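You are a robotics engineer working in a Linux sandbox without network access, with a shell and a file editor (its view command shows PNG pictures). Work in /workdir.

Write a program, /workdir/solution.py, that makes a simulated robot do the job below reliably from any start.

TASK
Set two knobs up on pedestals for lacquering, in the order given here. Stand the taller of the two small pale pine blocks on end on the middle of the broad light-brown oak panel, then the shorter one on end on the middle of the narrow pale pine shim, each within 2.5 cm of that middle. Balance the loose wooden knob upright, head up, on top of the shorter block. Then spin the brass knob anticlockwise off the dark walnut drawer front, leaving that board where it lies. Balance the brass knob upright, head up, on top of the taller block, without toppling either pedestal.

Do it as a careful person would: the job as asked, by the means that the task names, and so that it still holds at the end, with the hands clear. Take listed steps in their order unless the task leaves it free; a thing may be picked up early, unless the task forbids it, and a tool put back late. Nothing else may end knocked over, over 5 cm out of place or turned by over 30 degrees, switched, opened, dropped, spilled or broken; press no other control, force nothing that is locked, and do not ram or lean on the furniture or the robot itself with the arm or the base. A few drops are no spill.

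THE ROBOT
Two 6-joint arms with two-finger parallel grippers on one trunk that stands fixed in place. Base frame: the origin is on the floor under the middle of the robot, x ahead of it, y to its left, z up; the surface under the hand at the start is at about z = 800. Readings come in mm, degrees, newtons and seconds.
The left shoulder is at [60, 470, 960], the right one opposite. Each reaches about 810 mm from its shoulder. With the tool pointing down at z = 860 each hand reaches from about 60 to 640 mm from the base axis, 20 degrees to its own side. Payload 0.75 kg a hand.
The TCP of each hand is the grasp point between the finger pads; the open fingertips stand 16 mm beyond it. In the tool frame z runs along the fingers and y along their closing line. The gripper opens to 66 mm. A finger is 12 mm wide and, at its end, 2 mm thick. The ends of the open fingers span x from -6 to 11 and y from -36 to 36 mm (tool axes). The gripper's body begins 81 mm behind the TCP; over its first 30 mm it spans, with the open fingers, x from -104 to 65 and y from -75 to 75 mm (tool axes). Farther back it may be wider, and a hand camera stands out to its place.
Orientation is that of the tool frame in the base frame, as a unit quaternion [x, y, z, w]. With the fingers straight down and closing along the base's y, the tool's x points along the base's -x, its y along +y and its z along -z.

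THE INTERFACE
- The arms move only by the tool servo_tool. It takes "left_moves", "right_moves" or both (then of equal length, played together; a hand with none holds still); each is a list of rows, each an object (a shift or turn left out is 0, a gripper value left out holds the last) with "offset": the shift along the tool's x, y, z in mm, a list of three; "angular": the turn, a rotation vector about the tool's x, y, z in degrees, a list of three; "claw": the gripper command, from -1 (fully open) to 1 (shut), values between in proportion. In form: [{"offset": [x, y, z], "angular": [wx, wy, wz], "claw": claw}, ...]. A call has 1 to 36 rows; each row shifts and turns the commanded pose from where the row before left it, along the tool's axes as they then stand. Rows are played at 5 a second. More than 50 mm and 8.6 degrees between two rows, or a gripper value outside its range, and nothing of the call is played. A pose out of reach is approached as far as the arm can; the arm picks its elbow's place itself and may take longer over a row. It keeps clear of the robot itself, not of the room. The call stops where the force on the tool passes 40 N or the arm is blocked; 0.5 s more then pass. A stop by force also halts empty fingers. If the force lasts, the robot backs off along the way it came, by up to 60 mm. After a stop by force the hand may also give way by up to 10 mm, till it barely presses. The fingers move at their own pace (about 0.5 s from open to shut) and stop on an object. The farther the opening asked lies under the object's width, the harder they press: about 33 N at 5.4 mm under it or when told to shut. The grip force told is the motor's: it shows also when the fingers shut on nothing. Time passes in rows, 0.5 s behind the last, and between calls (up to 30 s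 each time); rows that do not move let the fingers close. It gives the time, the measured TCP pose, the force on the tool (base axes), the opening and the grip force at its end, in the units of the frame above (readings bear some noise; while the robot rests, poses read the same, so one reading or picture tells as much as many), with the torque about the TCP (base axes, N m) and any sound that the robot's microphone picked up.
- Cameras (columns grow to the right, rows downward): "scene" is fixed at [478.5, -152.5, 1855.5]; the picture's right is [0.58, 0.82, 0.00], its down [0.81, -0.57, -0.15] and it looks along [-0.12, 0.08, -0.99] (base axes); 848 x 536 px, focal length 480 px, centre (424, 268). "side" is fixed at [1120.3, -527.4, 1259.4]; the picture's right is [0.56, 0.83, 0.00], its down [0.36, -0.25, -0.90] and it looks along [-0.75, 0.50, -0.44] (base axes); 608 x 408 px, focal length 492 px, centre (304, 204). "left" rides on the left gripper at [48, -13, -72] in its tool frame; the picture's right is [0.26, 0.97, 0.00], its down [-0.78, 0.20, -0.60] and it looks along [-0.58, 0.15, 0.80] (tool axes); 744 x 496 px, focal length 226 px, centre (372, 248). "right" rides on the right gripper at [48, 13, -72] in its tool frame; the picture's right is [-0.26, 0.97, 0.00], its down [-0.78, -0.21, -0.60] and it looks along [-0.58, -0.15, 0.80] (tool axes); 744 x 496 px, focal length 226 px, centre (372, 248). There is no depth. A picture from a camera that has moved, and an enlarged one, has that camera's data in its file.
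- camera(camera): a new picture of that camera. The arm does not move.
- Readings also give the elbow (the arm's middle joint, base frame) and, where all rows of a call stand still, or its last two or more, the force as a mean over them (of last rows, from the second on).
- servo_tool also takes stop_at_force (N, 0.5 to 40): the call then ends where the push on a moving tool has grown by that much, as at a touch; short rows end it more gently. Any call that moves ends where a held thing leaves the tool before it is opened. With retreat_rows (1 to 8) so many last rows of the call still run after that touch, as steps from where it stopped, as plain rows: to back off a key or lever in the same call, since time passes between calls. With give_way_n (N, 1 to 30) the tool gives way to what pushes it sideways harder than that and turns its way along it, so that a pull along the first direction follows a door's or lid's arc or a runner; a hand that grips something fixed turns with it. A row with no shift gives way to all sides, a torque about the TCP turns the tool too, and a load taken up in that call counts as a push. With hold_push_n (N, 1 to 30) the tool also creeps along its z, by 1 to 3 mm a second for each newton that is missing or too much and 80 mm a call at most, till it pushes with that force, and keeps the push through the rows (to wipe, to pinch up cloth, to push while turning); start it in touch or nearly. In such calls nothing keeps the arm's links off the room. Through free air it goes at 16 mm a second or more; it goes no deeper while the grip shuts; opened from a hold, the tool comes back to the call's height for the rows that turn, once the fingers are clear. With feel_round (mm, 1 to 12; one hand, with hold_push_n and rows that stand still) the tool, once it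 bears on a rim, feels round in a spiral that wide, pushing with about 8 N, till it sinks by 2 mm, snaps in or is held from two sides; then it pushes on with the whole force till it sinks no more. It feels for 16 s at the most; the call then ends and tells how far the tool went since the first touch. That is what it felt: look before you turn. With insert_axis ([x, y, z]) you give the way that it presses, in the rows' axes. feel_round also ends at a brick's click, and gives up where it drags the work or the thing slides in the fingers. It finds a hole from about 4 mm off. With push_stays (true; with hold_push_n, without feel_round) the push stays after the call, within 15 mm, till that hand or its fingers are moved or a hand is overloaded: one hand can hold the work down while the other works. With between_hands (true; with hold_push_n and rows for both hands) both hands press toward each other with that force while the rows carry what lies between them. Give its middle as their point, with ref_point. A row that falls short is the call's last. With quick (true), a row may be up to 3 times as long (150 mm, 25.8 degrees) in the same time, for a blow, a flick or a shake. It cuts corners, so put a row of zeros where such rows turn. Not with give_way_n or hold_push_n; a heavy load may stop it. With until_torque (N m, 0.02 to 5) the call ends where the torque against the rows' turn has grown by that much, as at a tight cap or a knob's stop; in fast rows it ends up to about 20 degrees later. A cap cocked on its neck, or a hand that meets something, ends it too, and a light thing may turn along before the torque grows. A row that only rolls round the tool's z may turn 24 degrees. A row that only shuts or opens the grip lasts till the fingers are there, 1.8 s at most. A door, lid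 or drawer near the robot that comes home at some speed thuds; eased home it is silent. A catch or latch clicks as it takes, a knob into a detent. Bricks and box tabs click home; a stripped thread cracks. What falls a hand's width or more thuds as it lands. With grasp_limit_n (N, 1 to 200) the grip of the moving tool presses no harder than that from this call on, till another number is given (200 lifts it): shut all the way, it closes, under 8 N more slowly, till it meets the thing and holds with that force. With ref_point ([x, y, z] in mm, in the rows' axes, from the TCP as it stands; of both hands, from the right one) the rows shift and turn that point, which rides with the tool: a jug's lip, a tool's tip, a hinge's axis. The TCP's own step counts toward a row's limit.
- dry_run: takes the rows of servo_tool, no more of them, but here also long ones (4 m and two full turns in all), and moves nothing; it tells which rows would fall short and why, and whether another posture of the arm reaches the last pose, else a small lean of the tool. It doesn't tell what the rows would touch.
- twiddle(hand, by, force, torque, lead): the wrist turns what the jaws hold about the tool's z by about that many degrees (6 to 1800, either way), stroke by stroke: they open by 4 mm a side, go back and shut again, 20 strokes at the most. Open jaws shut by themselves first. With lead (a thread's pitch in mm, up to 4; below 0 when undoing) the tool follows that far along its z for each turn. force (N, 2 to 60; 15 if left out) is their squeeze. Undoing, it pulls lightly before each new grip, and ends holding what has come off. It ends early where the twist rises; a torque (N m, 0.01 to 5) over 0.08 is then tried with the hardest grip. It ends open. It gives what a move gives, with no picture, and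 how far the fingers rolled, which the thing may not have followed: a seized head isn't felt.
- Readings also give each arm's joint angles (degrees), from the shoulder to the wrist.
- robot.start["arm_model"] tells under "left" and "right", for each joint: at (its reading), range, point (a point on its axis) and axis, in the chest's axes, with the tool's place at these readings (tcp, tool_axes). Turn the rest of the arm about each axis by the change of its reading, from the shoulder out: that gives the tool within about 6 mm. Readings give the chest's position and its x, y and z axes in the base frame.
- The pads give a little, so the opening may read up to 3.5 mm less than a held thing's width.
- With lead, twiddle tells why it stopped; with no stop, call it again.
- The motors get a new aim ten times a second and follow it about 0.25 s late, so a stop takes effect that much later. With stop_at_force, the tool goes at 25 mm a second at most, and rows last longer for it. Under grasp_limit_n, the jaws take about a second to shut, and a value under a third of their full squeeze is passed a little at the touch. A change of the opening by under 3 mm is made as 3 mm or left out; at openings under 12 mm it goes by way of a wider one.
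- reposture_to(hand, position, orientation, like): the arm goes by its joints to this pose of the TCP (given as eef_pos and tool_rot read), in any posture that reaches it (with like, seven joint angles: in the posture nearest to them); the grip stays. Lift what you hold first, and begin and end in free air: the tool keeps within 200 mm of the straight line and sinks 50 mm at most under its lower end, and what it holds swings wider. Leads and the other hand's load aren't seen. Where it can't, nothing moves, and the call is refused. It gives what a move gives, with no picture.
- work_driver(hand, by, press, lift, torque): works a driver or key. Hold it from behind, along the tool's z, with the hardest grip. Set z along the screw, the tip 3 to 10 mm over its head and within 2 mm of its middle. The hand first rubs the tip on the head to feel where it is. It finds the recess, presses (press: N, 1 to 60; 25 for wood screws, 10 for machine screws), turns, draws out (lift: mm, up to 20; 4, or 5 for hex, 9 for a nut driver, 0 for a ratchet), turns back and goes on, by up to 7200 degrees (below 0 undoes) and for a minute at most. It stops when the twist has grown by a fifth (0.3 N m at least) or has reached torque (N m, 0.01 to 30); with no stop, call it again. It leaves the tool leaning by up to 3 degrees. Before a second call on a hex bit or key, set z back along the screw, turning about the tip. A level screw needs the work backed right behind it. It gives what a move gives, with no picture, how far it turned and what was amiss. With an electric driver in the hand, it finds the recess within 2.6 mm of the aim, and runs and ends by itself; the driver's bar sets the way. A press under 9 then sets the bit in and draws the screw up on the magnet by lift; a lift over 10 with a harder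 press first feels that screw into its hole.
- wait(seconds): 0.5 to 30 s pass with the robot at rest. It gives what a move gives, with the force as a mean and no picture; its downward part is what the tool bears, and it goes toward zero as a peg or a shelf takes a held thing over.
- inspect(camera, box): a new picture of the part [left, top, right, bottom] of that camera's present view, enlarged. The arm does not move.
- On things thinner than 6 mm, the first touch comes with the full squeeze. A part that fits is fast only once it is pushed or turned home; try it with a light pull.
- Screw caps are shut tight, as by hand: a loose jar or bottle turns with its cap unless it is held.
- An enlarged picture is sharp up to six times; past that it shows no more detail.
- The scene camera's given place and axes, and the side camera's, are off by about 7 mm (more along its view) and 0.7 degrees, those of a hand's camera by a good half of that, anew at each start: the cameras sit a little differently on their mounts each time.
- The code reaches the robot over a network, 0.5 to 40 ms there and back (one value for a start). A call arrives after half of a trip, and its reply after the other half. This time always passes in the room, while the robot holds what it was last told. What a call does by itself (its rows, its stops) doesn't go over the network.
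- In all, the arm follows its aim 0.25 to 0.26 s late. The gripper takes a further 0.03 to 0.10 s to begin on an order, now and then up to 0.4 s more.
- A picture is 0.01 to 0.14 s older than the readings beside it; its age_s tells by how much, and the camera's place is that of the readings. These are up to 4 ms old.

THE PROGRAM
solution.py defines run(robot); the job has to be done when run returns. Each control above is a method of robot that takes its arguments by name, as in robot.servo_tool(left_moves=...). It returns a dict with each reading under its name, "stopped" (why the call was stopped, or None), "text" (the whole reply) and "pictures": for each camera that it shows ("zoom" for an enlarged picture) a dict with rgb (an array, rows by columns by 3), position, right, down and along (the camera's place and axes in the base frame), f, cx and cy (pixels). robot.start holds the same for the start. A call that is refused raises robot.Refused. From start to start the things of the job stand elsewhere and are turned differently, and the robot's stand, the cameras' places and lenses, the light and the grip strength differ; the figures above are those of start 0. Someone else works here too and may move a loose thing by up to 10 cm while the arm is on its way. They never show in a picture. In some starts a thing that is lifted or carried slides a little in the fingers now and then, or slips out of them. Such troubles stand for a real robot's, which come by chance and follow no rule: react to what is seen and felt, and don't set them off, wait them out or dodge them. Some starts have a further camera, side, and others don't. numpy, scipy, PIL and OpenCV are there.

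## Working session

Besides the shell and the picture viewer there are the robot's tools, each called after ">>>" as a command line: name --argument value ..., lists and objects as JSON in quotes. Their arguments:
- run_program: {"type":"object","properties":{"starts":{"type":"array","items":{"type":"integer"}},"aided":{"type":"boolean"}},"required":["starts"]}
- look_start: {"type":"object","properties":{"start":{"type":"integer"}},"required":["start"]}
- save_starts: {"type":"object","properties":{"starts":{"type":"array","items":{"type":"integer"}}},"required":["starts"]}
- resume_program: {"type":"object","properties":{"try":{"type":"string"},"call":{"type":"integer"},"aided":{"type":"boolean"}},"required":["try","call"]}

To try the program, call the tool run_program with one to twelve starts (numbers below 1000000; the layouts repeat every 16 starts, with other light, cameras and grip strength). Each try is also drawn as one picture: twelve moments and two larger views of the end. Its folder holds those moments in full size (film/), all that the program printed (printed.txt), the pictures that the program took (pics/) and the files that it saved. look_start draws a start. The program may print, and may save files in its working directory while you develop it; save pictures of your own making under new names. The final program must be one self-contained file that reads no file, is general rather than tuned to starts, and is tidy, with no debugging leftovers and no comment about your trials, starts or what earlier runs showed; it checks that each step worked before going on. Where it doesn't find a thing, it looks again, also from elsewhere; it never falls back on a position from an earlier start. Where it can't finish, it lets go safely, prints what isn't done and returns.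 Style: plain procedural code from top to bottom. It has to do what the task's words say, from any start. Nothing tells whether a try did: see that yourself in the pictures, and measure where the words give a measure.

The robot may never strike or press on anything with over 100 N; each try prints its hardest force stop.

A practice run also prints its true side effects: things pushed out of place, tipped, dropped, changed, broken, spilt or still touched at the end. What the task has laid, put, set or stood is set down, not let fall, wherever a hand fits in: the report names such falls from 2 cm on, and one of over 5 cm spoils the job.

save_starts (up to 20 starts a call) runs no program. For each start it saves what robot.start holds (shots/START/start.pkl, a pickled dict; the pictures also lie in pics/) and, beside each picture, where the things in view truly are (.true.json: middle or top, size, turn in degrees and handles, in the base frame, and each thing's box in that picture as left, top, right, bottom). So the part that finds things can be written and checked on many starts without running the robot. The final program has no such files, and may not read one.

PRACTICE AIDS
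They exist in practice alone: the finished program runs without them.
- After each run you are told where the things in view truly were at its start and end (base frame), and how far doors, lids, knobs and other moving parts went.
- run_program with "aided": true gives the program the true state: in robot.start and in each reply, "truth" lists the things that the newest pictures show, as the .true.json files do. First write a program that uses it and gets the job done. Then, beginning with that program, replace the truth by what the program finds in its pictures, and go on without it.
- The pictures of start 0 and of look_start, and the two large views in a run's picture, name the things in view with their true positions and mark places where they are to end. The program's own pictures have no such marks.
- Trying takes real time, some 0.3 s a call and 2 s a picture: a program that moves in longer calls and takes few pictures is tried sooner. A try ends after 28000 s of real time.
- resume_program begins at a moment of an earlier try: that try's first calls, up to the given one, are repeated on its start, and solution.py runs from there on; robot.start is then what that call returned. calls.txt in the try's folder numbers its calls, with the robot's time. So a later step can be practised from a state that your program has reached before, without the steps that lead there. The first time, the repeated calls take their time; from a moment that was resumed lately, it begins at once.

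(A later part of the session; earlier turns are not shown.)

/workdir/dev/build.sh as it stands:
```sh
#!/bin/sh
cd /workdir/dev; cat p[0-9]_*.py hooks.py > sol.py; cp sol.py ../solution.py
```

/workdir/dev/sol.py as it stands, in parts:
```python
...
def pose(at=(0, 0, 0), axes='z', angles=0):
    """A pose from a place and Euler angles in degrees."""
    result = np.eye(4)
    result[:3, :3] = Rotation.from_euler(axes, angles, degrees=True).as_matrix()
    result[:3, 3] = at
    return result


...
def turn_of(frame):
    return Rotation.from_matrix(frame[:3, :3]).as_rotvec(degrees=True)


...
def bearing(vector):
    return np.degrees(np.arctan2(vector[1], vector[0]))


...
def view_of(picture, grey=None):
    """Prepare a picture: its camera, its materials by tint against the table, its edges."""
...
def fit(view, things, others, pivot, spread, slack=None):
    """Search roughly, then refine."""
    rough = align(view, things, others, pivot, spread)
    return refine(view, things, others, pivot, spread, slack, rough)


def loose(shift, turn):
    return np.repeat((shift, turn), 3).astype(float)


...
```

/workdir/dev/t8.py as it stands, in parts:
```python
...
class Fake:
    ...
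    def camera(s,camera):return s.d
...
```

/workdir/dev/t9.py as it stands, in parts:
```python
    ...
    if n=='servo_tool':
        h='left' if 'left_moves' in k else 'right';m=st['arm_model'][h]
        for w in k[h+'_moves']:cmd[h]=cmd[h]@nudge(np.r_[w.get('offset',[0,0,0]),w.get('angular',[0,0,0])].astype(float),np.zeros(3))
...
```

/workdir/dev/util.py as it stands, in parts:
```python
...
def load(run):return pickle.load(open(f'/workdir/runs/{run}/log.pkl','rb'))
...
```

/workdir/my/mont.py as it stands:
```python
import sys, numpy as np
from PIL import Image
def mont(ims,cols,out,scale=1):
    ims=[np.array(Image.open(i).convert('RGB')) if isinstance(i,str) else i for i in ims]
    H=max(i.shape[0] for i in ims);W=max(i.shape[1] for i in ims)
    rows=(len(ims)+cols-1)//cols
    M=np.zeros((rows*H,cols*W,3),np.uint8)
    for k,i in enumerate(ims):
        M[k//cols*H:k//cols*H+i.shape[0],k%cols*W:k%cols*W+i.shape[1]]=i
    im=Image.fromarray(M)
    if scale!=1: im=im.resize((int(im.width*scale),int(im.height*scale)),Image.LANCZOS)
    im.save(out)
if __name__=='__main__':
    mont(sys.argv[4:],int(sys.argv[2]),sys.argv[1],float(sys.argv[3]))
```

>>> run_program --starts '[1008,2001,3010,4003,5012,6005,7014,8007,9016,10009,11018,12011]'

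```text
start 1008: the program ran to its end; ended at 191 s after 135 calls; force stops 0; side effects: none; picture: runs/016_start1008/film.png
truly, at the start (base frame, mm): pine block middle [282.0, -327.0, 835.0], turned -104.0 degrees; oak panel middle [548.0, -342.0, 808.0], turned -98.0 degrees; pine block middle [363.0, 182.0, 825.0], turned 95.0 degrees; pine shim middle [683.0, 138.0, 807.0], turned 56.0 degrees; large oak knob middle [452.0, 206.0, 820.0], turned 59.0 degrees; walnut drawer front middle [370.0, -20.0, 810.0], turned -90.0 degrees; brass knob middle [370.0, -20.0, 836.0], turned -90.0 degrees; sanding sleeve middle [447.0, -500.0, 820.0], turned 10.0 degrees
truly, at the end (base frame, mm): pine block middle [549.0, -343.0, 851.0], turned -163.0 degrees; oak panel middle [548.0, -342.0, 808.0], turned -98.0 degrees; pine block middle [683.0, 139.0, 839.0], turned 78.0 degrees; pine shim middle [683.0, 138.0, 807.0], turned 56.0 degrees; large oak knob middle [683.0, 139.0, 884.0], turned 138.0 degrees; walnut drawer front middle [370.0, -21.0, 810.0], turned -90.0 degrees; brass knob middle [550.0, -343.0, 902.0], turned -71.0 degrees; sanding sleeve middle [424.0, -628.0, 820.0], turned 35.0 degrees; sanding sleeve middle [447.0, -500.0, 820.0], turned 10.0 degrees
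Both knobs stand on their pedestals.

start 2001: the program ran to its end; ended at 227 s after 168 calls; force stops 0; side effects: none; picture: runs/016_start2001/film.png
truly, at the start (base frame, mm): pine block middle [500.0, -341.0, 835.0], turned 1.0 degrees; oak panel middle [702.0, -358.0, 808.0], turned -161.0 degrees; pine block middle [435.0, 87.0, 825.0], turned -143.0 degrees; pine shim middle [567.0, -84.0, 807.0], turned 97.0 degrees; large oak knob middle [520.0, 100.0, 820.0], turned -59.0 degrees; walnut drawer front middle [420.0, -120.0, 810.0], turned -90.0 degrees; brass knob middle [420.0, -120.0, 836.0], turned -90.0 degrees; sanding sleeve middle [497.0, -600.0, 820.0], turned 10.0 degrees
truly, at the end (base frame, mm): pine block middle [704.0, -357.0, 851.0], turned -80.0 degrees; oak panel middle [702.0, -358.0, 808.0], turned -161.0 degrees; pine block middle [569.0, -83.0, 839.0], turned -113.0 degrees; pine shim middle [567.0, -84.0, 807.0], turned 97.0 degrees; large oak knob middle [570.0, -82.0, 884.0], turned -52.0 degrees; walnut drawer front middle [420.0, -120.0, 810.0], turned -90.0 degrees; brass knob middle [705.0, -354.0, 902.0], turned -36.0 degrees; sanding sleeve middle [497.0, -600.0, 820.0], turned 10.0 degrees; sanding sleeve middle [474.0, -728.0, 820.0], turned 35.0 degrees
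Both knobs stand on their pedestals.

start 3010: the program ran to its end; ended at 234 s after 167 calls; force stops 0; side effects: none; picture: runs/016_start3010/film.png
truly, at the start (base frame, mm): pine block middle [374.0, -308.0, 835.0], turned 158.0 degrees; oak panel middle [669.0, -125.0, 808.0], turned -114.0 degrees; pine block middle [347.0, 214.0, 825.0], turned -99.0 degrees; pine shim middle [690.0, 178.0, 807.0], turned -75.0 degrees; large oak knob middle [483.0, 273.0, 820.0], turned 144.0 degrees; walnut drawer front middle [420.0, -20.0, 810.0], turned -90.0 degrees; brass knob middle [420.0, -20.0, 836.0], turned -90.0 degrees
truly, at the end (base frame, mm): pine block middle [670.0, -123.0, 851.0], turned -165.0 degrees; oak panel middle [669.0, -125.0, 808.0], turned -114.0 degrees; pine block middle [690.0, 177.0, 839.0], turned -24.0 degrees; pine shim middle [690.0, 178.0, 807.0], turned -75.0 degrees; large oak knob middle [689.0, 177.0, 884.0], turned 89.0 degrees; walnut drawer front middle [420.0, -20.0, 810.0], turned -90.0 degrees; brass knob middle [671.0, -124.0, 902.0], turned -125.0 degrees; sanding sleeve middle [474.0, -628.0, 820.0], turned 35.0 degrees; sanding sleeve middle [497.0, -500.0, 820.0], turned 10.0 degrees
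Both knobs stand on their pedestals.

start 4003: the program ran to its end; ended at 252 s after 171 calls; force stops 0; side effects: none; picture: runs/016_start4003/film.png
truly, at the start (base frame, mm): pine block middle [323.0, -272.0, 835.0], turned -61.0 degrees; oak panel middle [583.0, -174.0, 808.0], turned 63.0 degrees; pine block middle [473.0, 311.0, 825.0], turned 90.0 degrees; pine shim middle [665.0, 124.0, 807.0], turned -135.0 degrees; large oak knob middle [412.0, 278.0, 820.0], turned -15.0 degrees; walnut drawer front middle [370.0, 30.0, 810.0], turned -90.0 degrees; brass knob middle [370.0, 30.0, 836.0], turned -90.0 degrees; sanding sleeve middle [447.0, -450.0, 820.0], turned 10.0 degrees
truly, at the end (base frame, mm): pine block middle [584.0, -174.0, 851.0], turned -150.0 degrees; oak panel middle [583.0, -174.0, 808.0], turned 63.0 degrees; pine block middle [665.0, 122.0, 839.0], turned 138.0 degrees; pine shim middle [665.0, 124.0, 807.0], turned -135.0 degrees; large oak knob middle [664.0, 123.0, 884.0], turned 59.0 degrees; walnut drawer front middle [370.0, 28.0, 810.0], turned -90.0 degrees; brass knob middle [586.0, -171.0, 902.0], turned -105.0 degrees; sanding sleeve middle [424.0, -578.0, 820.0], turned 35.0 degrees; sanding sleeve middle [447.0, -450.0, 820.0], turned 10.0 degrees
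Setback: the short block is not where it was.
Both knobs stand on their pedestals.

start 5012: the program ran to its end; ended at 212 s after 162 calls; force stops 0; side effects: none; picture: runs/016_start5012/film.png
truly, at the start (base frame, mm): pine block middle [441.0, -305.0, 835.0], turned 159.0 degrees; oak panel middle [607.0, -111.0, 808.0], turned 135.0 degrees; pine block middle [335.0, 235.0, 825.0], turned -165.0 degrees; pine shim middle [577.0, 240.0, 807.0], turned -26.0 degrees; large oak knob middle [409.0, 307.0, 820.0], turned 172.0 degrees; walnut drawer front middle [370.0, -20.0, 810.0], turned -90.0 degrees; brass knob middle [370.0, -20.0, 836.0], turned -90.0 degrees; sanding sleeve middle [447.0, -500.0, 820.0], turned 10.0 degrees
truly, at the end (base frame, mm): pine block middle [610.0, -111.0, 851.0], turned -147.0 degrees; oak panel middle [607.0, -111.0, 808.0], turned 135.0 degrees; pine block middle [576.0, 239.0, 839.0], turned -115.0 degrees; pine shim middle [577.0, 240.0, 807.0], turned -26.0 degrees; large oak knob middle [576.0, 239.0, 884.0], turned -153.0 degrees; walnut drawer front middle [371.0, -21.0, 810.0], turned -85.0 degrees; brass knob middle [611.0, -111.0, 902.0], turned -75.0 degrees; sanding sleeve middle [424.0, -628.0, 820.0], turned 35.0 degrees; sanding sleeve middle [447.0, -500.0, 820.0], turned 10.0 degrees
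Both knobs stand on their pedestals.

start 6005: the program ran to its end; ended at 198 s after 141 calls; force stops 0; side effects: none; picture: runs/016_start6005/film.png
truly, at the start (base frame, mm): pine block middle [286.0, -327.0, 835.0], turned -44.0 degrees; oak panel middle [478.0, -363.0, 808.0], turned 103.0 degrees; pine block middle [327.0, 127.0, 825.0], turned 164.0 degrees; pine shim middle [671.0, 127.0, 807.0], turned 13.0 degrees; large oak knob middle [433.0, 197.0, 820.0], turned -64.0 degrees; walnut drawer front middle [370.0, -70.0, 810.0], turned -90.0 degrees; brass knob middle [370.0, -70.0, 836.0], turned -90.0 degrees
truly, at the end (base frame, mm): pine block middle [477.0, -362.0, 851.0], turned -76.0 degrees; oak panel middle [478.0, -363.0, 808.0], turned 103.0 degrees; pine block middle [672.0, 128.0, 839.0], turned -135.0 degrees; pine shim middle [671.0, 127.0, 807.0], turned 13.0 degrees; large oak knob middle [671.0, 128.0, 884.0], turned -96.0 degrees; walnut drawer front middle [370.0, -70.0, 810.0], turned -90.0 degrees; brass knob middle [477.0, -361.0, 902.0], turned -68.0 degrees; sanding sleeve middle [447.0, -550.0, 820.0], turned 10.0 degrees; sanding sleeve middle [424.0, -678.0, 820.0], turned 35.0 degrees
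Setback: the short block is not where it was.
Both knobs stand on their pedestals.

start 7014: the program ran to its end; ended at 226 s after 162 calls; force stops 0; side effects: none; picture: runs/016_start7014/film.png
truly, at the start (base frame, mm): pine block middle [418.0, -284.0, 835.0], turned -84.0 degrees; oak panel middle [614.0, -223.0, 808.0], turned 148.0 degrees; pine block middle [380.0, 154.0, 825.0], turned -1.0 degrees; pine shim middle [607.0, 85.0, 807.0], turned 62.0 degrees; large oak knob middle [414.0, 216.0, 820.0], turned -85.0 degrees; walnut drawer front middle [370.0, -70.0, 810.0], turned -90.0 degrees; brass knob middle [370.0, -70.0, 836.0], turned -90.0 degrees; sanding sleeve middle [447.0, -550.0, 820.0], turned 10.0 degrees
truly, at the end (base frame, mm): pine block middle [614.0, -222.0, 851.0], turned -156.0 degrees; oak panel middle [614.0, -223.0, 808.0], turned 148.0 degrees; pine block middle [608.0, 84.0, 839.0], turned 54.0 degrees; pine shim middle [607.0, 85.0, 807.0], turned 62.0 degrees; large oak knob middle [607.0, 84.0, 884.0], turned 0.0 degrees; walnut drawer front middle [369.0, -70.0, 810.0], turned -90.0 degrees; brass knob middle [615.0, -221.0, 902.0], turned -102.0 degrees; sanding sleeve middle [447.0, -550.0, 820.0], turned 10.0 degrees; sanding sleeve middle [424.0, -678.0, 820.0], turned 35.0 degrees
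Both knobs stand on their pedestals.

start 8007: the program ran to its end; ended at 245 s after 174 calls; force stops 0; side effects: none; picture: runs/016_start8007/film.png
truly, at the start (base frame, mm): pine block middle [392.0, -406.0, 835.0], turned -107.0 degrees; oak panel middle [643.0, -235.0, 808.0], turned -166.0 degrees; pine block middle [387.0, 118.0, 825.0], turned -35.0 degrees; pine shim middle [663.0, 180.0, 807.0], turned 119.0 degrees; large oak knob middle [455.0, 235.0, 820.0], turned 100.0 degrees; walnut drawer front middle [370.0, -70.0, 810.0], turned -90.0 degrees; brass knob middle [370.0, -70.0, 836.0], turned -90.0 degrees; sanding sleeve middle [447.0, -550.0, 820.0], turned 10.0 degrees
truly, at the end (base frame, mm): pine block middle [643.0, -233.0, 851.0], turned -143.0 degrees; oak panel middle [643.0, -235.0, 808.0], turned -166.0 degrees; pine block middle [661.0, 179.0, 839.0], turned 63.0 degrees; pine shim middle [663.0, 180.0, 807.0], turned 119.0 degrees; large oak knob middle [660.0, 177.0, 884.0], turned 57.0 degrees; walnut drawer front middle [368.0, -71.0, 810.0], turned -90.0 degrees; brass knob middle [644.0, -231.0, 902.0], turned -91.0 degrees; sanding sleeve middle [447.0, -550.0, 820.0], turned 10.0 degrees; sanding sleeve middle [424.0, -678.0, 820.0], turned 35.0 degrees
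Setback: the short block is not where it was.
Both knobs stand on their pedestals.

start 9016: the program ran to its end; ended at 181 s after 132 calls; force stops 0; side effects: none; picture: runs/016_start9016/film.png
truly, at the start (base frame, mm): pine block middle [376.0, -280.0, 835.0], turned -112.0 degrees; oak panel middle [555.0, -360.0, 808.0], turned 63.0 degrees; pine block middle [353.0, 177.0, 825.0], turned -37.0 degrees; pine shim middle [590.0, 193.0, 807.0], turned -53.0 degrees; large oak knob middle [418.0, 129.0, 820.0], turned 101.0 degrees; walnut drawer front middle [370.0, -70.0, 810.0], turned -90.0 degrees; brass knob middle [370.0, -70.0, 836.0], turned -90.0 degrees
truly, at the end (base frame, mm): pine block middle [555.0, -362.0, 851.0], turned -168.0 degrees; oak panel middle [555.0, -360.0, 808.0], turned 63.0 degrees; pine block middle [590.0, 192.0, 839.0], turned 63.0 degrees; pine shim middle [590.0, 193.0, 807.0], turned -53.0 degrees; large oak knob middle [589.0, 192.0, 884.0], turned 149.0 degrees; walnut drawer front middle [370.0, -70.0, 810.0], turned -90.0 degrees; brass knob middle [556.0, -361.0, 902.0], turned -70.0 degrees; sanding sleeve middle [447.0, -550.0, 820.0], turned 10.0 degrees; sanding sleeve middle [424.0, -678.0, 820.0], turned 35.0 degrees
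Both knobs stand on their pedestals.

start 10009: the program ran to its end; ended at 224 s after 165 calls; force stops 0; side effects: none; picture: runs/016_start10009/film.png
truly, at the start (base frame, mm): pine block middle [412.0, -295.0, 835.0], turned -120.0 degrees; oak panel middle [684.0, -243.0, 808.0], turned 69.0 degrees; pine block middle [275.0, 219.0, 825.0], turned 27.0 degrees; pine shim middle [542.0, 82.0, 807.0], turned -99.0 degrees; large oak knob middle [403.0, 190.0, 820.0], turned -138.0 degrees; walnut drawer front middle [370.0, -70.0, 810.0], turned -90.0 degrees; brass knob middle [370.0, -70.0, 836.0], turned -90.0 degrees
truly, at the end (base frame, mm): pine block middle [685.0, -241.0, 851.0], turned -85.0 degrees; oak panel middle [684.0, -243.0, 808.0], turned 69.0 degrees; pine block middle [543.0, 81.0, 839.0], turned -38.0 degrees; pine shim middle [542.0, 82.0, 807.0], turned -99.0 degrees; large oak knob middle [544.0, 81.0, 884.0], turned -100.0 degrees; walnut drawer front middle [369.0, -70.0, 810.0], turned -90.0 degrees; brass knob middle [686.0, -242.0, 902.0], turned -22.0 degrees; sanding sleeve middle [447.0, -550.0, 820.0], turned 10.0 degrees; sanding sleeve middle [424.0, -678.0, 820.0], turned 35.0 degrees
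Both knobs stand on their pedestals.

start 11018: the program ran to its end; ended at 236 s after 167 calls; force stops 0; side effects: none; picture: runs/016_start11018/film.png
truly, at the start (base frame, mm): pine block middle [383.0, -270.0, 835.0], turned 157.0 degrees; oak panel middle [642.0, -163.0, 808.0], turned 116.0 degrees; pine block middle [388.0, 311.0, 825.0], turned -116.0 degrees; pine shim middle [642.0, 144.0, 807.0], turned -124.0 degrees; large oak knob middle [459.0, 296.0, 820.0], turned 103.0 degrees; walnut drawer front middle [370.0, 30.0, 810.0], turned -90.0 degrees; brass knob middle [370.0, 30.0, 836.0], turned -90.0 degrees
truly, at the end (base frame, mm): pine block middle [644.0, -163.0, 851.0], turned 102.0 degrees; oak panel middle [642.0, -163.0, 808.0], turned 116.0 degrees; pine block middle [640.0, 144.0, 839.0], turned 165.0 degrees; pine shim middle [642.0, 144.0, 807.0], turned -124.0 degrees; large oak knob middle [639.0, 146.0, 884.0], turned -165.0 degrees; walnut drawer front middle [369.0, 31.0, 810.0], turned -90.0 degrees; brass knob middle [644.0, -161.0, 902.0], turned -148.0 degrees; sanding sleeve middle [424.0, -578.0, 820.0], turned 35.0 degrees; sanding sleeve middle [447.0, -450.0, 820.0], turned 10.0 degrees
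Both knobs stand on their pedestals.

start 12011: the program ran to its end; ended at 258 s after 183 calls; force stops 0; side effects: none; picture: runs/016_start12011/film.png
truly, at the start (base frame, mm): pine block middle [385.0, -161.0, 835.0], turned 40.0 degrees; oak panel middle [566.0, -217.0, 808.0], turned -96.0 degrees; pine block middle [397.0, 234.0, 825.0], turned 68.0 degrees; pine shim middle [695.0, 202.0, 807.0], turned -161.0 degrees; large oak knob middle [469.0, 327.0, 820.0], turned -110.0 degrees; walnut drawer front middle [370.0, 30.0, 810.0], turned -90.0 degrees; brass knob middle [370.0, 30.0, 836.0], turned -90.0 degrees
truly, at the end (base frame, mm): pine block middle [567.0, -215.0, 851.0], turned 26.0 degrees; oak panel middle [566.0, -217.0, 808.0], turned -96.0 degrees; pine block middle [700.0, 201.0, 839.0], turned -8.0 degrees; pine shim middle [695.0, 202.0, 807.0], turned -161.0 degrees; large oak knob middle [700.0, 200.0, 884.0], turned -28.0 degrees; walnut drawer front middle [370.0, 30.0, 810.0], turned -90.0 degrees; brass knob middle [568.0, -215.0, 902.0], turned -131.0 degrees; sanding sleeve middle [424.0, -578.0, 820.0], turned 35.0 degrees; sanding sleeve middle [447.0, -450.0, 820.0], turned 10.0 degrees
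Setback: the short block slipped out of the fingers.
Both knobs stand on their pedestals.
```

View /workdir/runs/016_start12011/film.png

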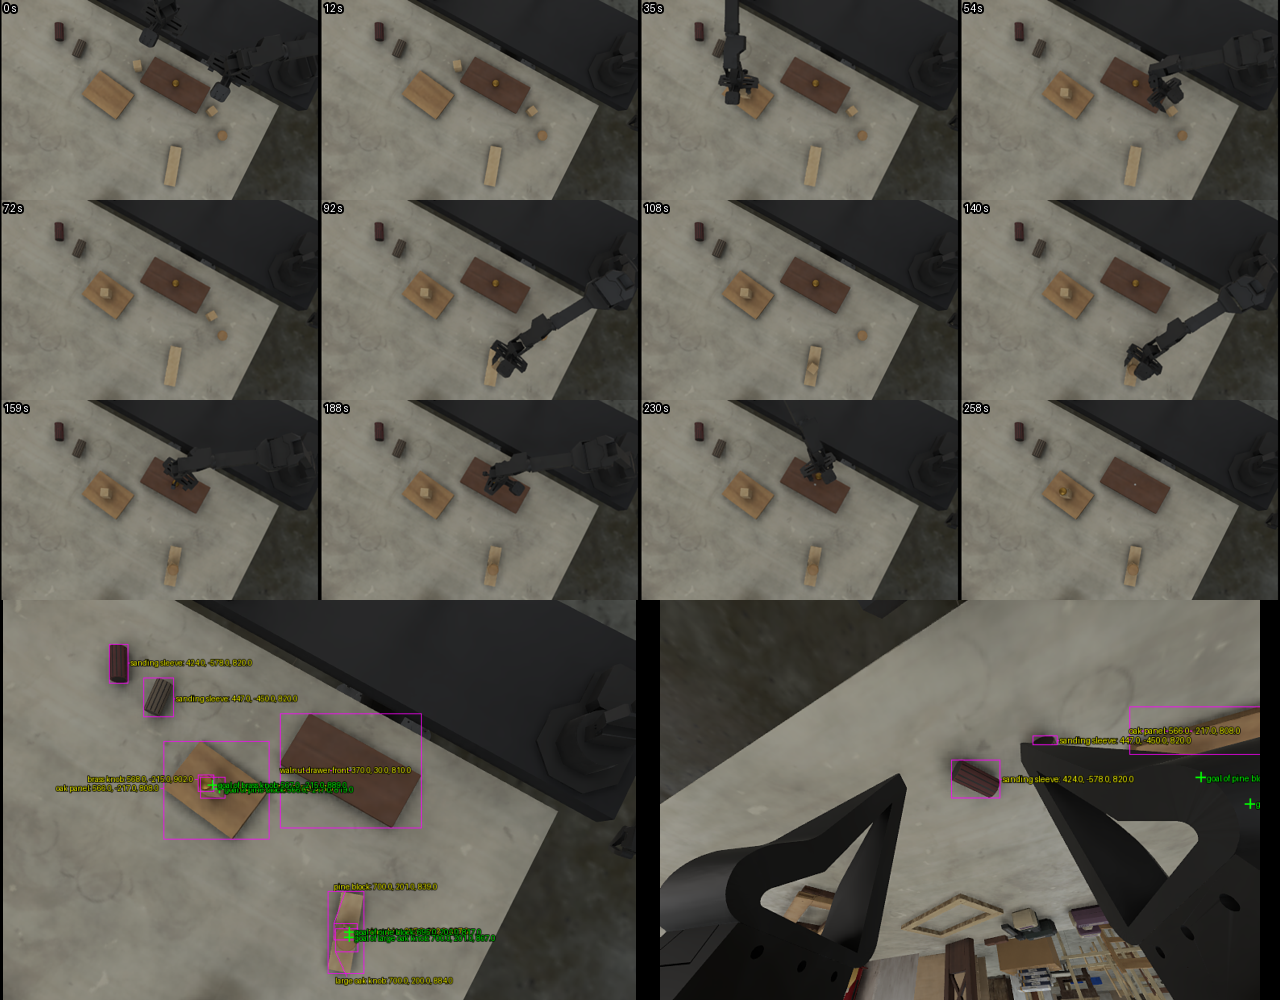

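```bash
cd /workdir/runs; sed -n '115,150p' 016_start5012/calls.txt | cut -c1-220; ls 016_start5012/pics | tail -50 | tr '\n' ' '
```

```text
115 147.4 s servo_tool
116 147.4 s camera
117 149.4 s servo_tool
118 149.4 s camera
119 151.2 s servo_tool
120 156.6 s servo_tool
121 156.6 s camera
122 159.0 s servo_tool
123 159.1 s camera
124 160.8 s servo_tool
125 160.8 s camera
126 162.4 s servo_tool
127 162.4 s camera
128 163.9 s servo_tool
129 165.0 s servo_tool
130 167.5 s servo_tool
131 169.0 s servo_tool
132 173.2 s servo_tool
133 173.2 s camera
134 174.0 s inspect
135 175.1 s inspect
136 176.2 s inspect
137 181.8 s servo_tool
138 181.9 s camera
139 184.0 s servo_tool
140 184.0 s camera
141 185.7 s servo_tool
142 185.7 s camera
143 187.6 s servo_tool
144 187.6 s camera
145 189.1 s servo_tool
146 190.8 s servo_tool
147 191.8 s servo_tool
148 195.3 s servo_tool
149 195.3 s camera
150 197.6 s servo_tool
127_right.json 127_right.png 131_right.json 131_right.png 133_right.json 133_right.png 135_right.json 135_right.png 139_right.json 139_right.png 141_right.json 141_right.png 145_right.json 145_right.png 147_right.json 147_right.png 149_right.json 149_right.png 151_right.json 151_right.png 158_scene.json 158_scene.png 159_zoom.json 159_zoom.png 160_zoom.json 160_zoom.png 161_zoom.json 161_zoom.png 163_right.json 163_right.png 166_right.json 166_right.png 168_right.json 168_right.png 170_right.json 170_right.png 176_right.json 176_right.png 178_right.json 178_right.png 180_right.json 180_right.png 182_right.json 182_right.png 188_scene.json 188_scene.png 189_zoom.json 189_zoom.png 190_zoom.json 190_zoom.png 
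```

```bash
cd /workdir/dev; cp ../solution.py old/c4/final1.py; ./build.sh
```

```text
(no output)
```

>>> run_program --starts '[5012,41]' --aided true

```text
start 5012: the program ran to its end; ended at 212 s after 159 calls; force stops 0; side effects: none; picture: runs/017_start5012/film.png
truly, at the start (base frame, mm): pine block middle [441.0, -305.0, 835.0], turned 159.0 degrees; oak panel middle [607.0, -111.0, 808.0], turned 135.0 degrees; pine block middle [335.0, 235.0, 825.0], turned -165.0 degrees; pine shim middle [577.0, 240.0, 807.0], turned -26.0 degrees; large oak knob middle [409.0, 307.0, 820.0], turned 172.0 degrees; walnut drawer front middle [370.0, -20.0, 810.0], turned -90.0 degrees; brass knob middle [370.0, -20.0, 836.0], turned -90.0 degrees; sanding sleeve middle [447.0, -500.0, 820.0], turned 10.0 degrees
truly, at the end (base frame, mm): pine block middle [609.0, -110.0, 851.0], turned -147.0 degrees; oak panel middle [607.0, -111.0, 808.0], turned 135.0 degrees; pine block middle [578.0, 241.0, 839.0], turned -115.0 degrees; pine shim middle [577.0, 240.0, 807.0], turned -26.0 degrees; large oak knob middle [579.0, 241.0, 884.0], turned -153.0 degrees; walnut drawer front middle [370.0, -20.0, 810.0], turned -90.0 degrees; brass knob middle [608.0, -109.0, 902.0], turned -118.0 degrees; sanding sleeve middle [424.0, -628.0, 820.0], turned 35.0 degrees; sanding sleeve middle [447.0, -500.0, 820.0], turned 10.0 degrees
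Both knobs stand on their pedestals.
real 389 cpu 37

start 41: the program ran to its end; ended at 222 s after 164 calls; force stops 0; side effects: none; picture: runs/017_start41/film.png
truly, at the start (base frame, mm): pine block middle [412.0, -295.0, 835.0], turned -120.0 degrees; oak panel middle [684.0, -243.0, 808.0], turned 69.0 degrees; pine block middle [275.0, 219.0, 825.0], turned 27.0 degrees; pine shim middle [542.0, 82.0, 807.0], turned -99.0 degrees; large oak knob middle [403.0, 190.0, 820.0], turned -138.0 degrees; walnut drawer front middle [370.0, -70.0, 810.0], turned -90.0 degrees; brass knob middle [370.0, -70.0, 836.0], turned -90.0 degrees; sanding sleeve middle [447.0, -550.0, 820.0], turned 10.0 degrees
truly, at the end (base frame, mm): pine block middle [685.0, -242.0, 851.0], turned -69.0 degrees; oak panel middle [684.0, -243.0, 808.0], turned 69.0 degrees; pine block middle [542.0, 79.0, 839.0], turned -39.0 degrees; pine shim middle [542.0, 82.0, 807.0], turned -99.0 degrees; large oak knob middle [541.0, 78.0, 884.0], turned -102.0 degrees; walnut drawer front middle [371.0, -69.0, 810.0], turned -90.0 degrees; brass knob middle [684.0, -242.0, 902.0], turned -4.0 degrees; sanding sleeve middle [447.0, -550.0, 820.0], turned 10.0 degrees; sanding sleeve middle [424.0, -678.0, 820.0], turned 35.0 degrees
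Both knobs stand on their pedestals.
real 397 cpu 39
```

```bash
cd /workdir/dev; grep -vE " joints " ../runs/015_start41/trace.txt | sed -n '/look brass/,$p' | cut -c1-170 | head -60; cat > t31.py <<'E'
from util import *
np.set_printoptions(precision=1,suppress=True,linewidth=200)
for run in sys.argv[1:]:
    st,log=load(run);o=[]
    for i,(n,k,r) in enumerate(log,1):
        if n=='servo_tool':
            h='left' if 'left_moves' in k else 'right'; rows=k[h+'_moves']
            if len(rows)>15 and 'offset' not in rows[0] and rows[0].get('angular',[0,0,0])[2]<0:
                p=log[i-2][2]
                o.append(f"{i} {h[0]} dz {r[h+'_eef_pos'][2]-p[h+'_eef_pos'][2]:.1f} dxy {norm(np.subtract(r[h+'_eef_pos'],p[h+'_eef_pos'])[:2]):.1f} Fz {p[h+'_force'][2]}>{r[h+'_force'][2]} Tz {r[h+'_wrist_torque'][2]} g {p[h+'_finger_gap']}>{r[h+'_finger_gap']}")
    print(run,' | '.join(o))
E
python t31.py $(cd ../runs; ls -d 015_* 017_*)
```

```text
#96 look brass knob [-10.2 4.7 0.0] [0.0 -2.2 2.5] {drawe:1 shim:1 brass:1}
#97 move r 4 [360.7 -69.9 880.1] miss [2.2 0.8 0.5] 0.57 F [4.3 4.9 5.4] g 66
#98 look brass knob [-10.2 4.6 0.3] [0.1 -2.0 2.8] {drawe:1 brass:1}
#99 move r 3 [360.7 -69.9 862.1] miss [0.1 0.4 0.5] 0.24 F [4.1 4.5 6.0] g 66
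#100 look brass knob [-10.4 4.5 0.4] [0.1 -2.0 2.9] {drawe:1 brass:0.94}
#100 AT grasp [1.5 0.3 -14.2]
#101 move r 3 [360.7 -69.9 848.1] miss [-0.5 0.8 1.2] 0.12 F [2.6 4.6 6.6] g 66
#102 look brass knob [-10.6 4.3 0.3] [0.1 -2.1 2.9] {drawe:1 brass:0.93}
#102 AT grasp [1.8 -0.1 -0.8]
#103 closed 30.9
#105 hold {brass knob:0.91} [-1.7 0.2 25.8] moved [0.2 0.3 -3.1] [-0.5 -0.1 0.1]
#105 hold {brass knob:0.91} [-1.7 0.3 25.7] moved [0.2 0.3 -3.1] [-0.5 -0.1 0.3]
#105 look drawer front [-10.4 4.3 0.0] [0.4 -2.1 2.8] {drawe:1}
#105 AT turned [0.4 -0.1 3.9]
#108 look brass knob [-9.8 3.8 0.1] [0.2 -2.0 3.2] {drawe:0.98 brass:0.96}
#108 AT grasp [0.7 -0.9 7.5]
#109 move r 2 [361.1 -70.0 852.0] miss [0.3 -3.0 -4.2] 0.64 F [-1.9 -2.3 -10.0] g 49.9
#110 look brass knob [-9.9 4.0 0.2] [0.1 -2.0 3.0] {drawe:1 brass:0.95}
#110 AT grasp [-1.6 0.4 4.4]
#111 move r 1 [361.1 -70.0 852.0] miss [-1.4 -0.7 -2.1] 0.56 F [0.6 0.6 -7.9] g 49.9
#112 look brass knob [-9.8 4.0 0.2] [0.2 -2.1 3.0] {drawe:0.98 brass:0.95}
#112 AT grasp [0.4 -0.9 2.5]
#113 closed 30.7
#115 hold {brass knob:0.94} [-0.6 0.1 26.0] moved [-0.2 -0.9 0.4] [0.4 -0.1 0.3]
#115 hold {brass knob:0.94} [-0.6 0.1 26.0] moved [-0.2 -0.9 0.4] [0.4 -0.1 0.6]
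#115 look drawer front [-10.1 4.1 0.1] [0.4 -2.1 0.3] {drawe:1}
#115 AT turned [0.2 -0.0 6.0]
#116 move r 5 [361.5 -69.8 861.0] miss [-0.9 -0.2 -2.1] 0.35 F [-1.1 -2.4 -10.3] g 30.7
#117 hold {brass knob:0.93} [-0.8 0.0 26.2] moved [-0.2 -0.1 0.2] [0.2 -0.3 0.1]
#117 hold {brass knob:0.92} [-0.8 0.0 26.2] moved [-0.3 -0.1 0.2] [0.1 -0.3 0.2]
#117 look drawer front [-9.8 4.2 0.3] [0.4 -2.1 0.6] {drawe:1}
#117 AT pulled 6.51 6.49
#118 move r 4 [361.9 -69.5 878.7] miss [-0.8 0.2 -0.7] 0.21 F [-1.0 -1.9 -10.0] g 30.7
#118 place drawer front [395.0 -105.8 846.2] 0.46 [47.3 46.7 67.6 0.3 66.1 -0.2]
#119 move r 28 [395.2 -105.7 906.2] miss [0.9 0.3 4.2] 0.46 F [-3.4 -3.3 -8.3] g 30.7
#120 hold {brass knob:0.9} [-1.1 -0.0 27.0] moved [-0.2 -0.0 0.8] [-0.1 0.2 -0.3]
#120 hold {brass knob:0.9} [-1.1 -0.0 26.9] moved [-0.2 -0.0 0.8] [-0.1 0.2 0.0]
#120 again {drawer front:1} [-0.8 -1.1 -0.3]
#120 look drawer front [-10.0 2.8 -0.0] [0.1 -2.5 2.9] {drawe:1 panel:1 shim:1 tall :0.97 short:1 woode:1}
#121 move r 6 [394.7 -106.0 871.0] miss [0.6 1.6 3.7] 0.62 F [3.0 4.3 6.4] g 30.7
#122 hold {brass knob:0.91} [-1.1 0.1 26.9] moved [-0.0 0.1 -0.1] [-0.2 -0.1 0.1]
#122 hold {brass knob:0.9} [-1.1 0.1 26.9] moved [-0.0 0.1 -0.1] [-0.3 -0.1 0.1]
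#122 look drawer front [-9.8 2.7 -0.2] [0.1 -2.5 3.0] {drawe:1 panel:1 shim:0.97 tall :0.94 short:0.96 woode:0.95}
#122 AT foot 24 [0.2 1.8] 27.37 0.69
#123 move r 3 [394.7 -105.9 856.9] miss [1.2 -1.3 0.6] 0.37 F [-0.3 0.3 4.7] g 30.7
#124 hold {brass knob:0.92} [-0.9 0.1 26.7] moved [0.2 0.0 -0.2] [-0.0 0.3 -0.3]
#124 hold {brass knob:0.92} [-0.9 0.1 26.7] moved [0.2 0.0 -0.2] [-0.0 0.3 -0.4]
#124 look drawer front [-9.9 2.9 -0.2] [0.1 -2.4 3.1] {drawe:0.98 panel:1 shim:1 tall :1 short:0.86 woode:0.61}
#124 AT foot 10 [0.5 -1.4] 10.56 0.12
#125 move r 2 [394.8 -105.9 845.7] miss [-1.0 1.0 1.9] 0.14 F [3.5 4.2 5.8] g 30.7
#126 hold {brass knob:0.89} [-1.1 0.3 26.7] moved [-0.3 0.2 -0.0] [-0.5 -0.7 0.1]
#126 hold {brass knob:0.9} [-1.1 0.3 26.7] moved [-0.3 0.2 -0.0] [-0.5 -0.7 0.2]
#126 look drawer front [-10.0 3.1 -0.3] [0.1 -2.4 3.1] {drawe:0.96 panel:1 shim:1 tall :1 short:0.93 woode:0.57}
#126 AT foot -1 [-1.7 1.3] 0.35 0.81
#129 move r 9 [392.9 -103.9 905.6] miss [-0.5 -1.3 -4.6] 0.68 F [-1.3 -1.8 -10.2] g 65.8
#130 move r 4 [392.4 -105.3 950.0] miss [0.2 -0.3 -1.7] 0.26 F [-2.0 -1.8 -10.2] g 65.8
#131 move r 16 [300.0 -560.0 1030.0] miss [-0.4 0.1 0.6] 0.98 F [-12.0 4.6 -9.0] g 65.8
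#132 board drawer front 1
#132 board panel 1
#132 board shim 0.92
015_start36 106 r dz 2.2 dxy 1.8 Fz 3.6>9.8 Tz -0.07 g 31.4>31.2 | 114 r dz 0.5 dxy 2.0 Fz -0.2>-0.5 Tz -0.01 g 31.5>31.5
015_start37 104 r dz 2.8 dxy 0.9 Fz 5.8>12.7 Tz 0.01 g 31.1>30.8 | 112 r dz 3.2 dxy 2.3 Fz -6.4>-5.4 Tz -0.02 g 31.3>31.3
015_start38 106 r dz 2.5 dxy 2.2 Fz 6.6>11.4 Tz -0.11 g 30.9>30.9 | 114 r dz 1.6 dxy 0.4 Fz 0.3>0.7 Tz -0.02 g 30.7>30.7
015_start39 106 r dz 1.7 dxy 1.8 Fz 8.2>13.4 Tz -0.02 g 31.8>31.4 | 118 r dz 1.4 dxy 0.5 Fz -3.6>-0.2 Tz -0.04 g 31.8>31.7
015_start40 108 r dz 2.6 dxy 2.1 Fz 5.4>12.5 Tz -0.1 g 30.8>30.7 | 118 r dz 0.6 dxy 1.8 Fz 0.0>-0.9 Tz 0.02 g 31.9>31.6
015_start41 104 r dz 3.0 dxy 1.8 Fz 8.5>9.5 Tz 0.01 g 30.9>30.7 | 114 r dz 1.8 dxy 0.4 Fz -4.6>-4.8 Tz 0.03 g 30.7>30.7
015_start42 108 l dz 2.4 dxy 2.8 Fz 0.8>11.0 Tz -0.03 g 29.6>29.4 | 118 l dz 1.0 dxy 1.6 Fz 0.6>0.3 Tz -0.03 g 31.2>31.2
015_start43 115 l dz -0.5 dxy 2.7 Fz 5.5>9.7 Tz -0.05 g 29.2>28.1 | 123 l dz 2.0 dxy 0.6 Fz -2.6>-6.1 Tz -0.01 g 31.3>31.3
015_start44 110 r dz 2.4 dxy 1.9 Fz 5.9>10.1 Tz -0.06 g 31.6>31.2 | 122 r dz 1.8 dxy 0.4 Fz 0.0>-1.9 Tz 0.01 g 31.6>31.6
015_start45 104 r dz 2.9 dxy 1.2 Fz 6.3>6.5 Tz -0.07 g 31.1>31.1 | 114 r dz 1.6 dxy 0.3 Fz -3.8>-1.8 Tz 0.02 g 31.1>31.1
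015_start46 107 r dz 2.3 dxy 0.8 Fz 7.6>11.2 Tz -0.04 g 30.8>30.6 | 119 r dz 1.2 dxy 0.9 Fz -1.7>-0.9 Tz -0.02 g 31.2>31.0
015_start47 106 l dz 1.5 dxy 0.4 Fz 0.7>9.8 Tz -0.06 g 30.6>29.9 | 116 l dz 3.0 dxy 1.3 Fz -3.2>-3.7 Tz -0.02 g 31.3>31.3
017_start41 105 r dz 2.6 dxy 1.1 Fz 1.1>11.2 Tz -0.08 g 30.2>30.2 | 117 r dz 1.7 dxy 1.4 Fz -0.2>-0.9 Tz 0.01 g 31.5>31.2
017_start5012 103 r dz 1.6 dxy 0.2 Fz 5.0>7.9 Tz -0.02 g 30.6>30.6 | 111 r dz 1.4 dxy 1.2 Fz -1.1>0.3 Tz 0.0 g 30.6>30.6
```

```bash
cd /workdir/runs; sed -n '88,121p' 016_start5012/calls.txt | tr '\n' ';'; ls 016_start5012/pics | grep png | tr '\n' ' '; cat 016_start5012/pics/127_right.json
```

```text
88 110.5 s servo_tool;89 114.2 s servo_tool;90 114.2 s camera;91 115.0 s inspect;92 116.0 s inspect;93 117.1 s inspect;94 122.1 s servo_tool;95 122.1 s camera;96 124.0 s servo_tool;97 124.0 s camera;98 125.6 s servo_tool;99 125.6 s camera;100 127.4 s servo_tool;101 127.5 s camera;102 128.6 s servo_tool;103 128.7 s camera;104 130.5 s servo_tool;105 134.8 s servo_tool;106 134.9 s camera;107 136.3 s servo_tool;108 139.4 s servo_tool;109 139.4 s camera;110 140.6 s servo_tool;111 140.6 s camera;112 141.7 s servo_tool;113 141.8 s camera;114 143.1 s servo_tool;115 147.4 s servo_tool;116 147.4 s camera;117 149.4 s servo_tool;118 149.4 s camera;119 151.2 s servo_tool;120 156.6 s servo_tool;121 156.6 s camera;000_left.png 000_right.png 000_scene.png 000_side.png 002_left.png 006_right.png 009_scene.png 010_zoom.png 011_zoom.png 012_zoom.png 013_zoom.png 016_right.png 018_right.png 020_right.png 023_right.png 028_right.png 030_right.png 032_right.png 035_right.png 043_scene.png 044_zoom.png 045_zoom.png 046_zoom.png 047_zoom.png 050_left.png 052_left.png 054_left.png 057_left.png 062_left.png 064_left.png 066_left.png 069_left.png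 077_scene.png 078_zoom.png 079_zoom.png 080_zoom.png 081_zoom.png 084_left.png 086_left.png 088_left.png 091_left.png 096_left.png 098_left.png 100_left.png 103_left.png 109_scene.png 110_zoom.png 111_zoom.png 112_zoom.png 115_right.png 117_right.png 119_right.png 121_right.png 124_right.png 127_right.png 131_right.png 133_right.png 135_right.png 139_right.png 141_right.png 145_right.png 147_right.png 149_right.png 151_right.png 158_scene.png 159_zoom.png 160_zoom.png 161_zoom.png 163_right.png 166_right.png 168_right.png 170_right.png 176_right.png 178_right.png 180_right.png 182_right.png 188_scene.png 189_zoom.png 190_zoom.png {"position": [418.4, -13.9, 922.4], "right": [0.0595, -0.9973, 0.0438], "down": [-0.8236, -0.0242, 0.5666], "along": [-0.564, -0.0698, -0.8228], "f": 226.3, "cx": 372.0, "cy": 248.0, "age_s": 0.041}
```

```bash
cd /workdir/dev; cat > t32.py <<'E'
from util import *
from PIL import Image
np.set_printoptions(precision=1,suppress=True,linewidth=200)
d='/workdir/runs/016_start5012/pics/'
def pic(n):
    p=json.load(open(d+n+'.json'));p['rgb']=np.array(Image.open(d+n+'.png').convert('RGB'));return p
grey=view_of(pic('006_right')).grey
for n in (119,121,124,127,131,133,135,139,141,145):
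    v=view_of(pic(f'{n}_right'),grey)
    B=pose((370,-20,800),'z',-90)
    m,t,s=fit(v,{'drawer front':B},{},np.array((370,-20,850.)),loose(6,4))
    F=t['drawer front'];print(n,v.camera[:3,3],F[:3,3],round(bearing(F[:2,0]),1),turn_of(m),s)
E
python t32.py; for r in ../runs/01[257]_*; do grep -E "AT (turned|grasp|pulled)| hold .brass" $r/trace.txt | sed -n '/hold/,/AT pulled/p' | awk '/ hold /{if(!h){printf "hold%s ",$7};h=1;next}{h=0; printf "%s:%s ",$3,$NF}'; echo; done | tr -d ']'
```

```text
119 [375.9  32.7 935.2] [376.7 -23.6 802.9] -87.1 [-2.3 -2.4  3. ] {'drawer front': np.float64(0.8522727272727273)}
121 [373.9  33.  920.9] [375.8 -22.8 803.1] -87.0 [-2.3 -2.4  3.1] {'drawer front': np.float64(0.8023255813953488)}
124 [373.5  32.6 917.7] [375.8 -22.6 803.1] -86.9 [-2.3 -2.4  3.1] {'drawer front': np.float64(0.813953488372093)}
127 [418.4 -13.9 922.4] [373.3 -23.9 803.1] -86.8 [-2.5 -2.5  3.2] {'drawer front': np.float64(0.55)}
131 [374.5  32.6 917.8] [375.5 -23.  803. ] -87.3 [-2.2 -2.4  2.7] {'drawer front': np.float64(0.7586206896551724)}
133 [373.   32.  918.8] [375.7 -22.8 803. ] -87.0 [-2.2 -2.4  3.1] {'drawer front': np.float64(0.7586206896551724)}
135 [373.6  31.5 919.7] [375.7 -23.  803. ] -87.0 [-2.2 -2.5  3.1] {'drawer front': np.float64(0.7586206896551724)}
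139 [420.  -14.7 927.5] [374.8 -24.5 802.9] -82.3 [-2.7 -2.4  7.8] {'drawer front': np.float64(0.6890756302521008)}
141 [419.6 -15.  933.7] [375.1 -24.9 803. ] -82.5 [-2.7 -2.5  7.6] {'drawer front': np.float64(0.7264957264957265)}
145 [314.1 -91.9 982.9] [374.8 -22.4 803.1] -82.5 [-2.6 -2.1  7.5] {'drawer front': np.float64(0.7529411764705882)}
hold25.9 turned:3.6 grasp:6.3 grasp:2.6 hold27.2 turned:6.8 hold27.3 pulled:6.81 hold27.5 grasp:-11.7 grasp:0.3 hold20.0 
hold23.6 turned:3.8 grasp:7.0 grasp:-0.1 hold28.5 turned:6.2 hold28.6 pulled:8.92 hold29.4 
hold27.3 turned:3.6 grasp:4.8 grasp:3.8 grasp:-0.4 hold28.5 turned:5.6 hold28.5 pulled:6.12 hold28.8 grasp:-13.3 grasp:-0.3 hold24.0 
hold24.5 turned:3.5 grasp:5.1 grasp:1.7 hold26.5 turned:5.0 hold26.6 pulled:7.14 hold27.0 grasp:-11.4 grasp:-1.1 hold23.4 
hold25.9 turned:3.5 grasp:8.5 grasp:2.1 grasp:-0.0 hold28.5 turned:8.7 hold28.5 pulled:6.52 hold28.8 
hold25.4 turned:3.6 grasp:6.8 grasp:2.8 hold26.5 turned:5.5 hold26.5 pulled:6.48 hold27.0 grasp:-9.5 grasp:-0.6 hold20.3 
hold25.5 turned:3.8 grasp:6.9 grasp:3.5 grasp:2.7 grasp:-0.5 hold29.2 turned:6.2 hold29.3 pulled:6.05 hold29.0 grasp:-10.2 grasp:-0.1 hold19.7 
hold26.1 turned:3.8 grasp:4.9 grasp:4.3 grasp:-2.4 grasp:-1.1 hold27.1 turned:5.4 hold27.1 pulled:7.36 hold27.0 grasp:-13.6 grasp:0.0 hold24.3 
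hold26.3 turned:3.7 grasp:5.5 grasp:2.7 grasp:-0.1 hold30.4 turned:5.1 hold30.7 pulled:8.3 hold30.7 grasp:-11.5 grasp:-1.0 hold19.5 
hold24.8 turned:3.5 grasp:6.4 grasp:1.0 hold27.1 turned:5.9 hold27.1 pulled:5.49 hold27.2 grasp:-15.8 grasp:-0.3 hold25.3 
hold26.0 turned:3.8 grasp:8.0 grasp:4.9 grasp:1.4 hold26.5 turned:5.6 hold26.8 pulled:6.23 hold27.4 grasp:-14.6 grasp:-1.2 hold25.6 
hold25.8 turned:3.5 grasp:6.9 grasp:4.3 grasp:2.0 hold27.9 turned:5.1 hold27.9 pulled:6.41 hold27.8 grasp:-10.1 grasp:-0.2 hold17.2 
hold27.2 turned:3.6 grasp:5.9 grasp:0.6 hold27.5 turned:4.7 hold27.6 pulled:2.86 hold27.5 grasp:-12.3 grasp:-1.4 hold22.2 
hold26.1 turned:3.6 grasp:6.8 grasp:1.1 hold27.3 turned:7.1 hold27.2 pulled:7.95 hold27.4 
hold26.1 turned:4.0 grasp:6.7 grasp:3.0 hold26.3 turned:5.8 hold26.4 pulled:6.6 hold27.2 grasp:-11.7 grasp:-0.4 hold23.1 
hold26.8 turned:3.6 grasp:5.4 grasp:3.7 grasp:2.2 grasp:0.9 hold28.0 turned:5.2 hold28.1 pulled:6.55 hold28.2 grasp:-12.7 grasp:-1.6 grasp:-0.2 hold22.7 
hold24.9 turned:3.7 grasp:6.6 grasp:2.1 grasp:0.2 hold28.4 turned:4.8 hold28.6 pulled:9.04 hold28.7 
hold25.8 turned:3.9 grasp:7.5 grasp:4.4 grasp:2.5 hold26.0 turned:6.0 hold26.2 pulled:6.49 hold27.0 grasp:-9.4 grasp:-0.2 hold23.2 
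hold24.8 turned:3.8 grasp:5.8 grasp:5.4 grasp:1.7 hold26.9 turned:5.0 hold27.1 pulled:6.98 hold27.2 grasp:-10.8 grasp:-0.1 hold19.8 
hold25.9 turned:3.8 grasp:8.7 grasp:2.1 hold28.3 turned:6.0 hold28.7 pulled:7.99 hold28.2 grasp:-15.0 grasp:-0.2 hold25.1 
hold27.1 turned:3.8 grasp:9.0 grasp:6.4 grasp:1.6 grasp:0.3 hold27.5 turned:5.5 hold27.5 pulled:6.44 hold27.9 grasp:-11.2 grasp:-0.6 grasp:-0.0 hold19.0 
hold26.3 turned:3.7 grasp:5.9 grasp:3.7 grasp:1.5 hold27.4 turned:5.4 hold27.4 pulled:7.03 hold27.9 grasp:-15.1 grasp:-0.8 hold26.2 
hold25.4 turned:3.6 grasp:7.6 grasp:3.2 grasp:2.9 grasp:1.3 hold26.4 turned:5.5 hold26.3 pulled:2.88 hold26.4 grasp:-12.8 grasp:-0.3 hold24.5 
hold26.1 turned:3.5 grasp:5.3 grasp:2.0 grasp:1.5 hold27.0 turned:6.8 hold27.0 pulled:6.15 hold26.8 grasp:-9.0 grasp:-0.6 hold17.6 
hold23.8 turned:3.7 grasp:7.6 grasp:4.7 grasp:3.7 grasp:0.4 hold27.8 turned:5.6 hold27.9 pulled:8.35 hold28.6 grasp:-11.1 grasp:0.5 hold19.8 
hold25.4 turned:3.6 grasp:6.1 grasp:3.0 hold25.2 turned:5.0 hold25.2 pulled:4.22 hold25.4 grasp:-11.9 grasp:-1.4 hold22.5 
```

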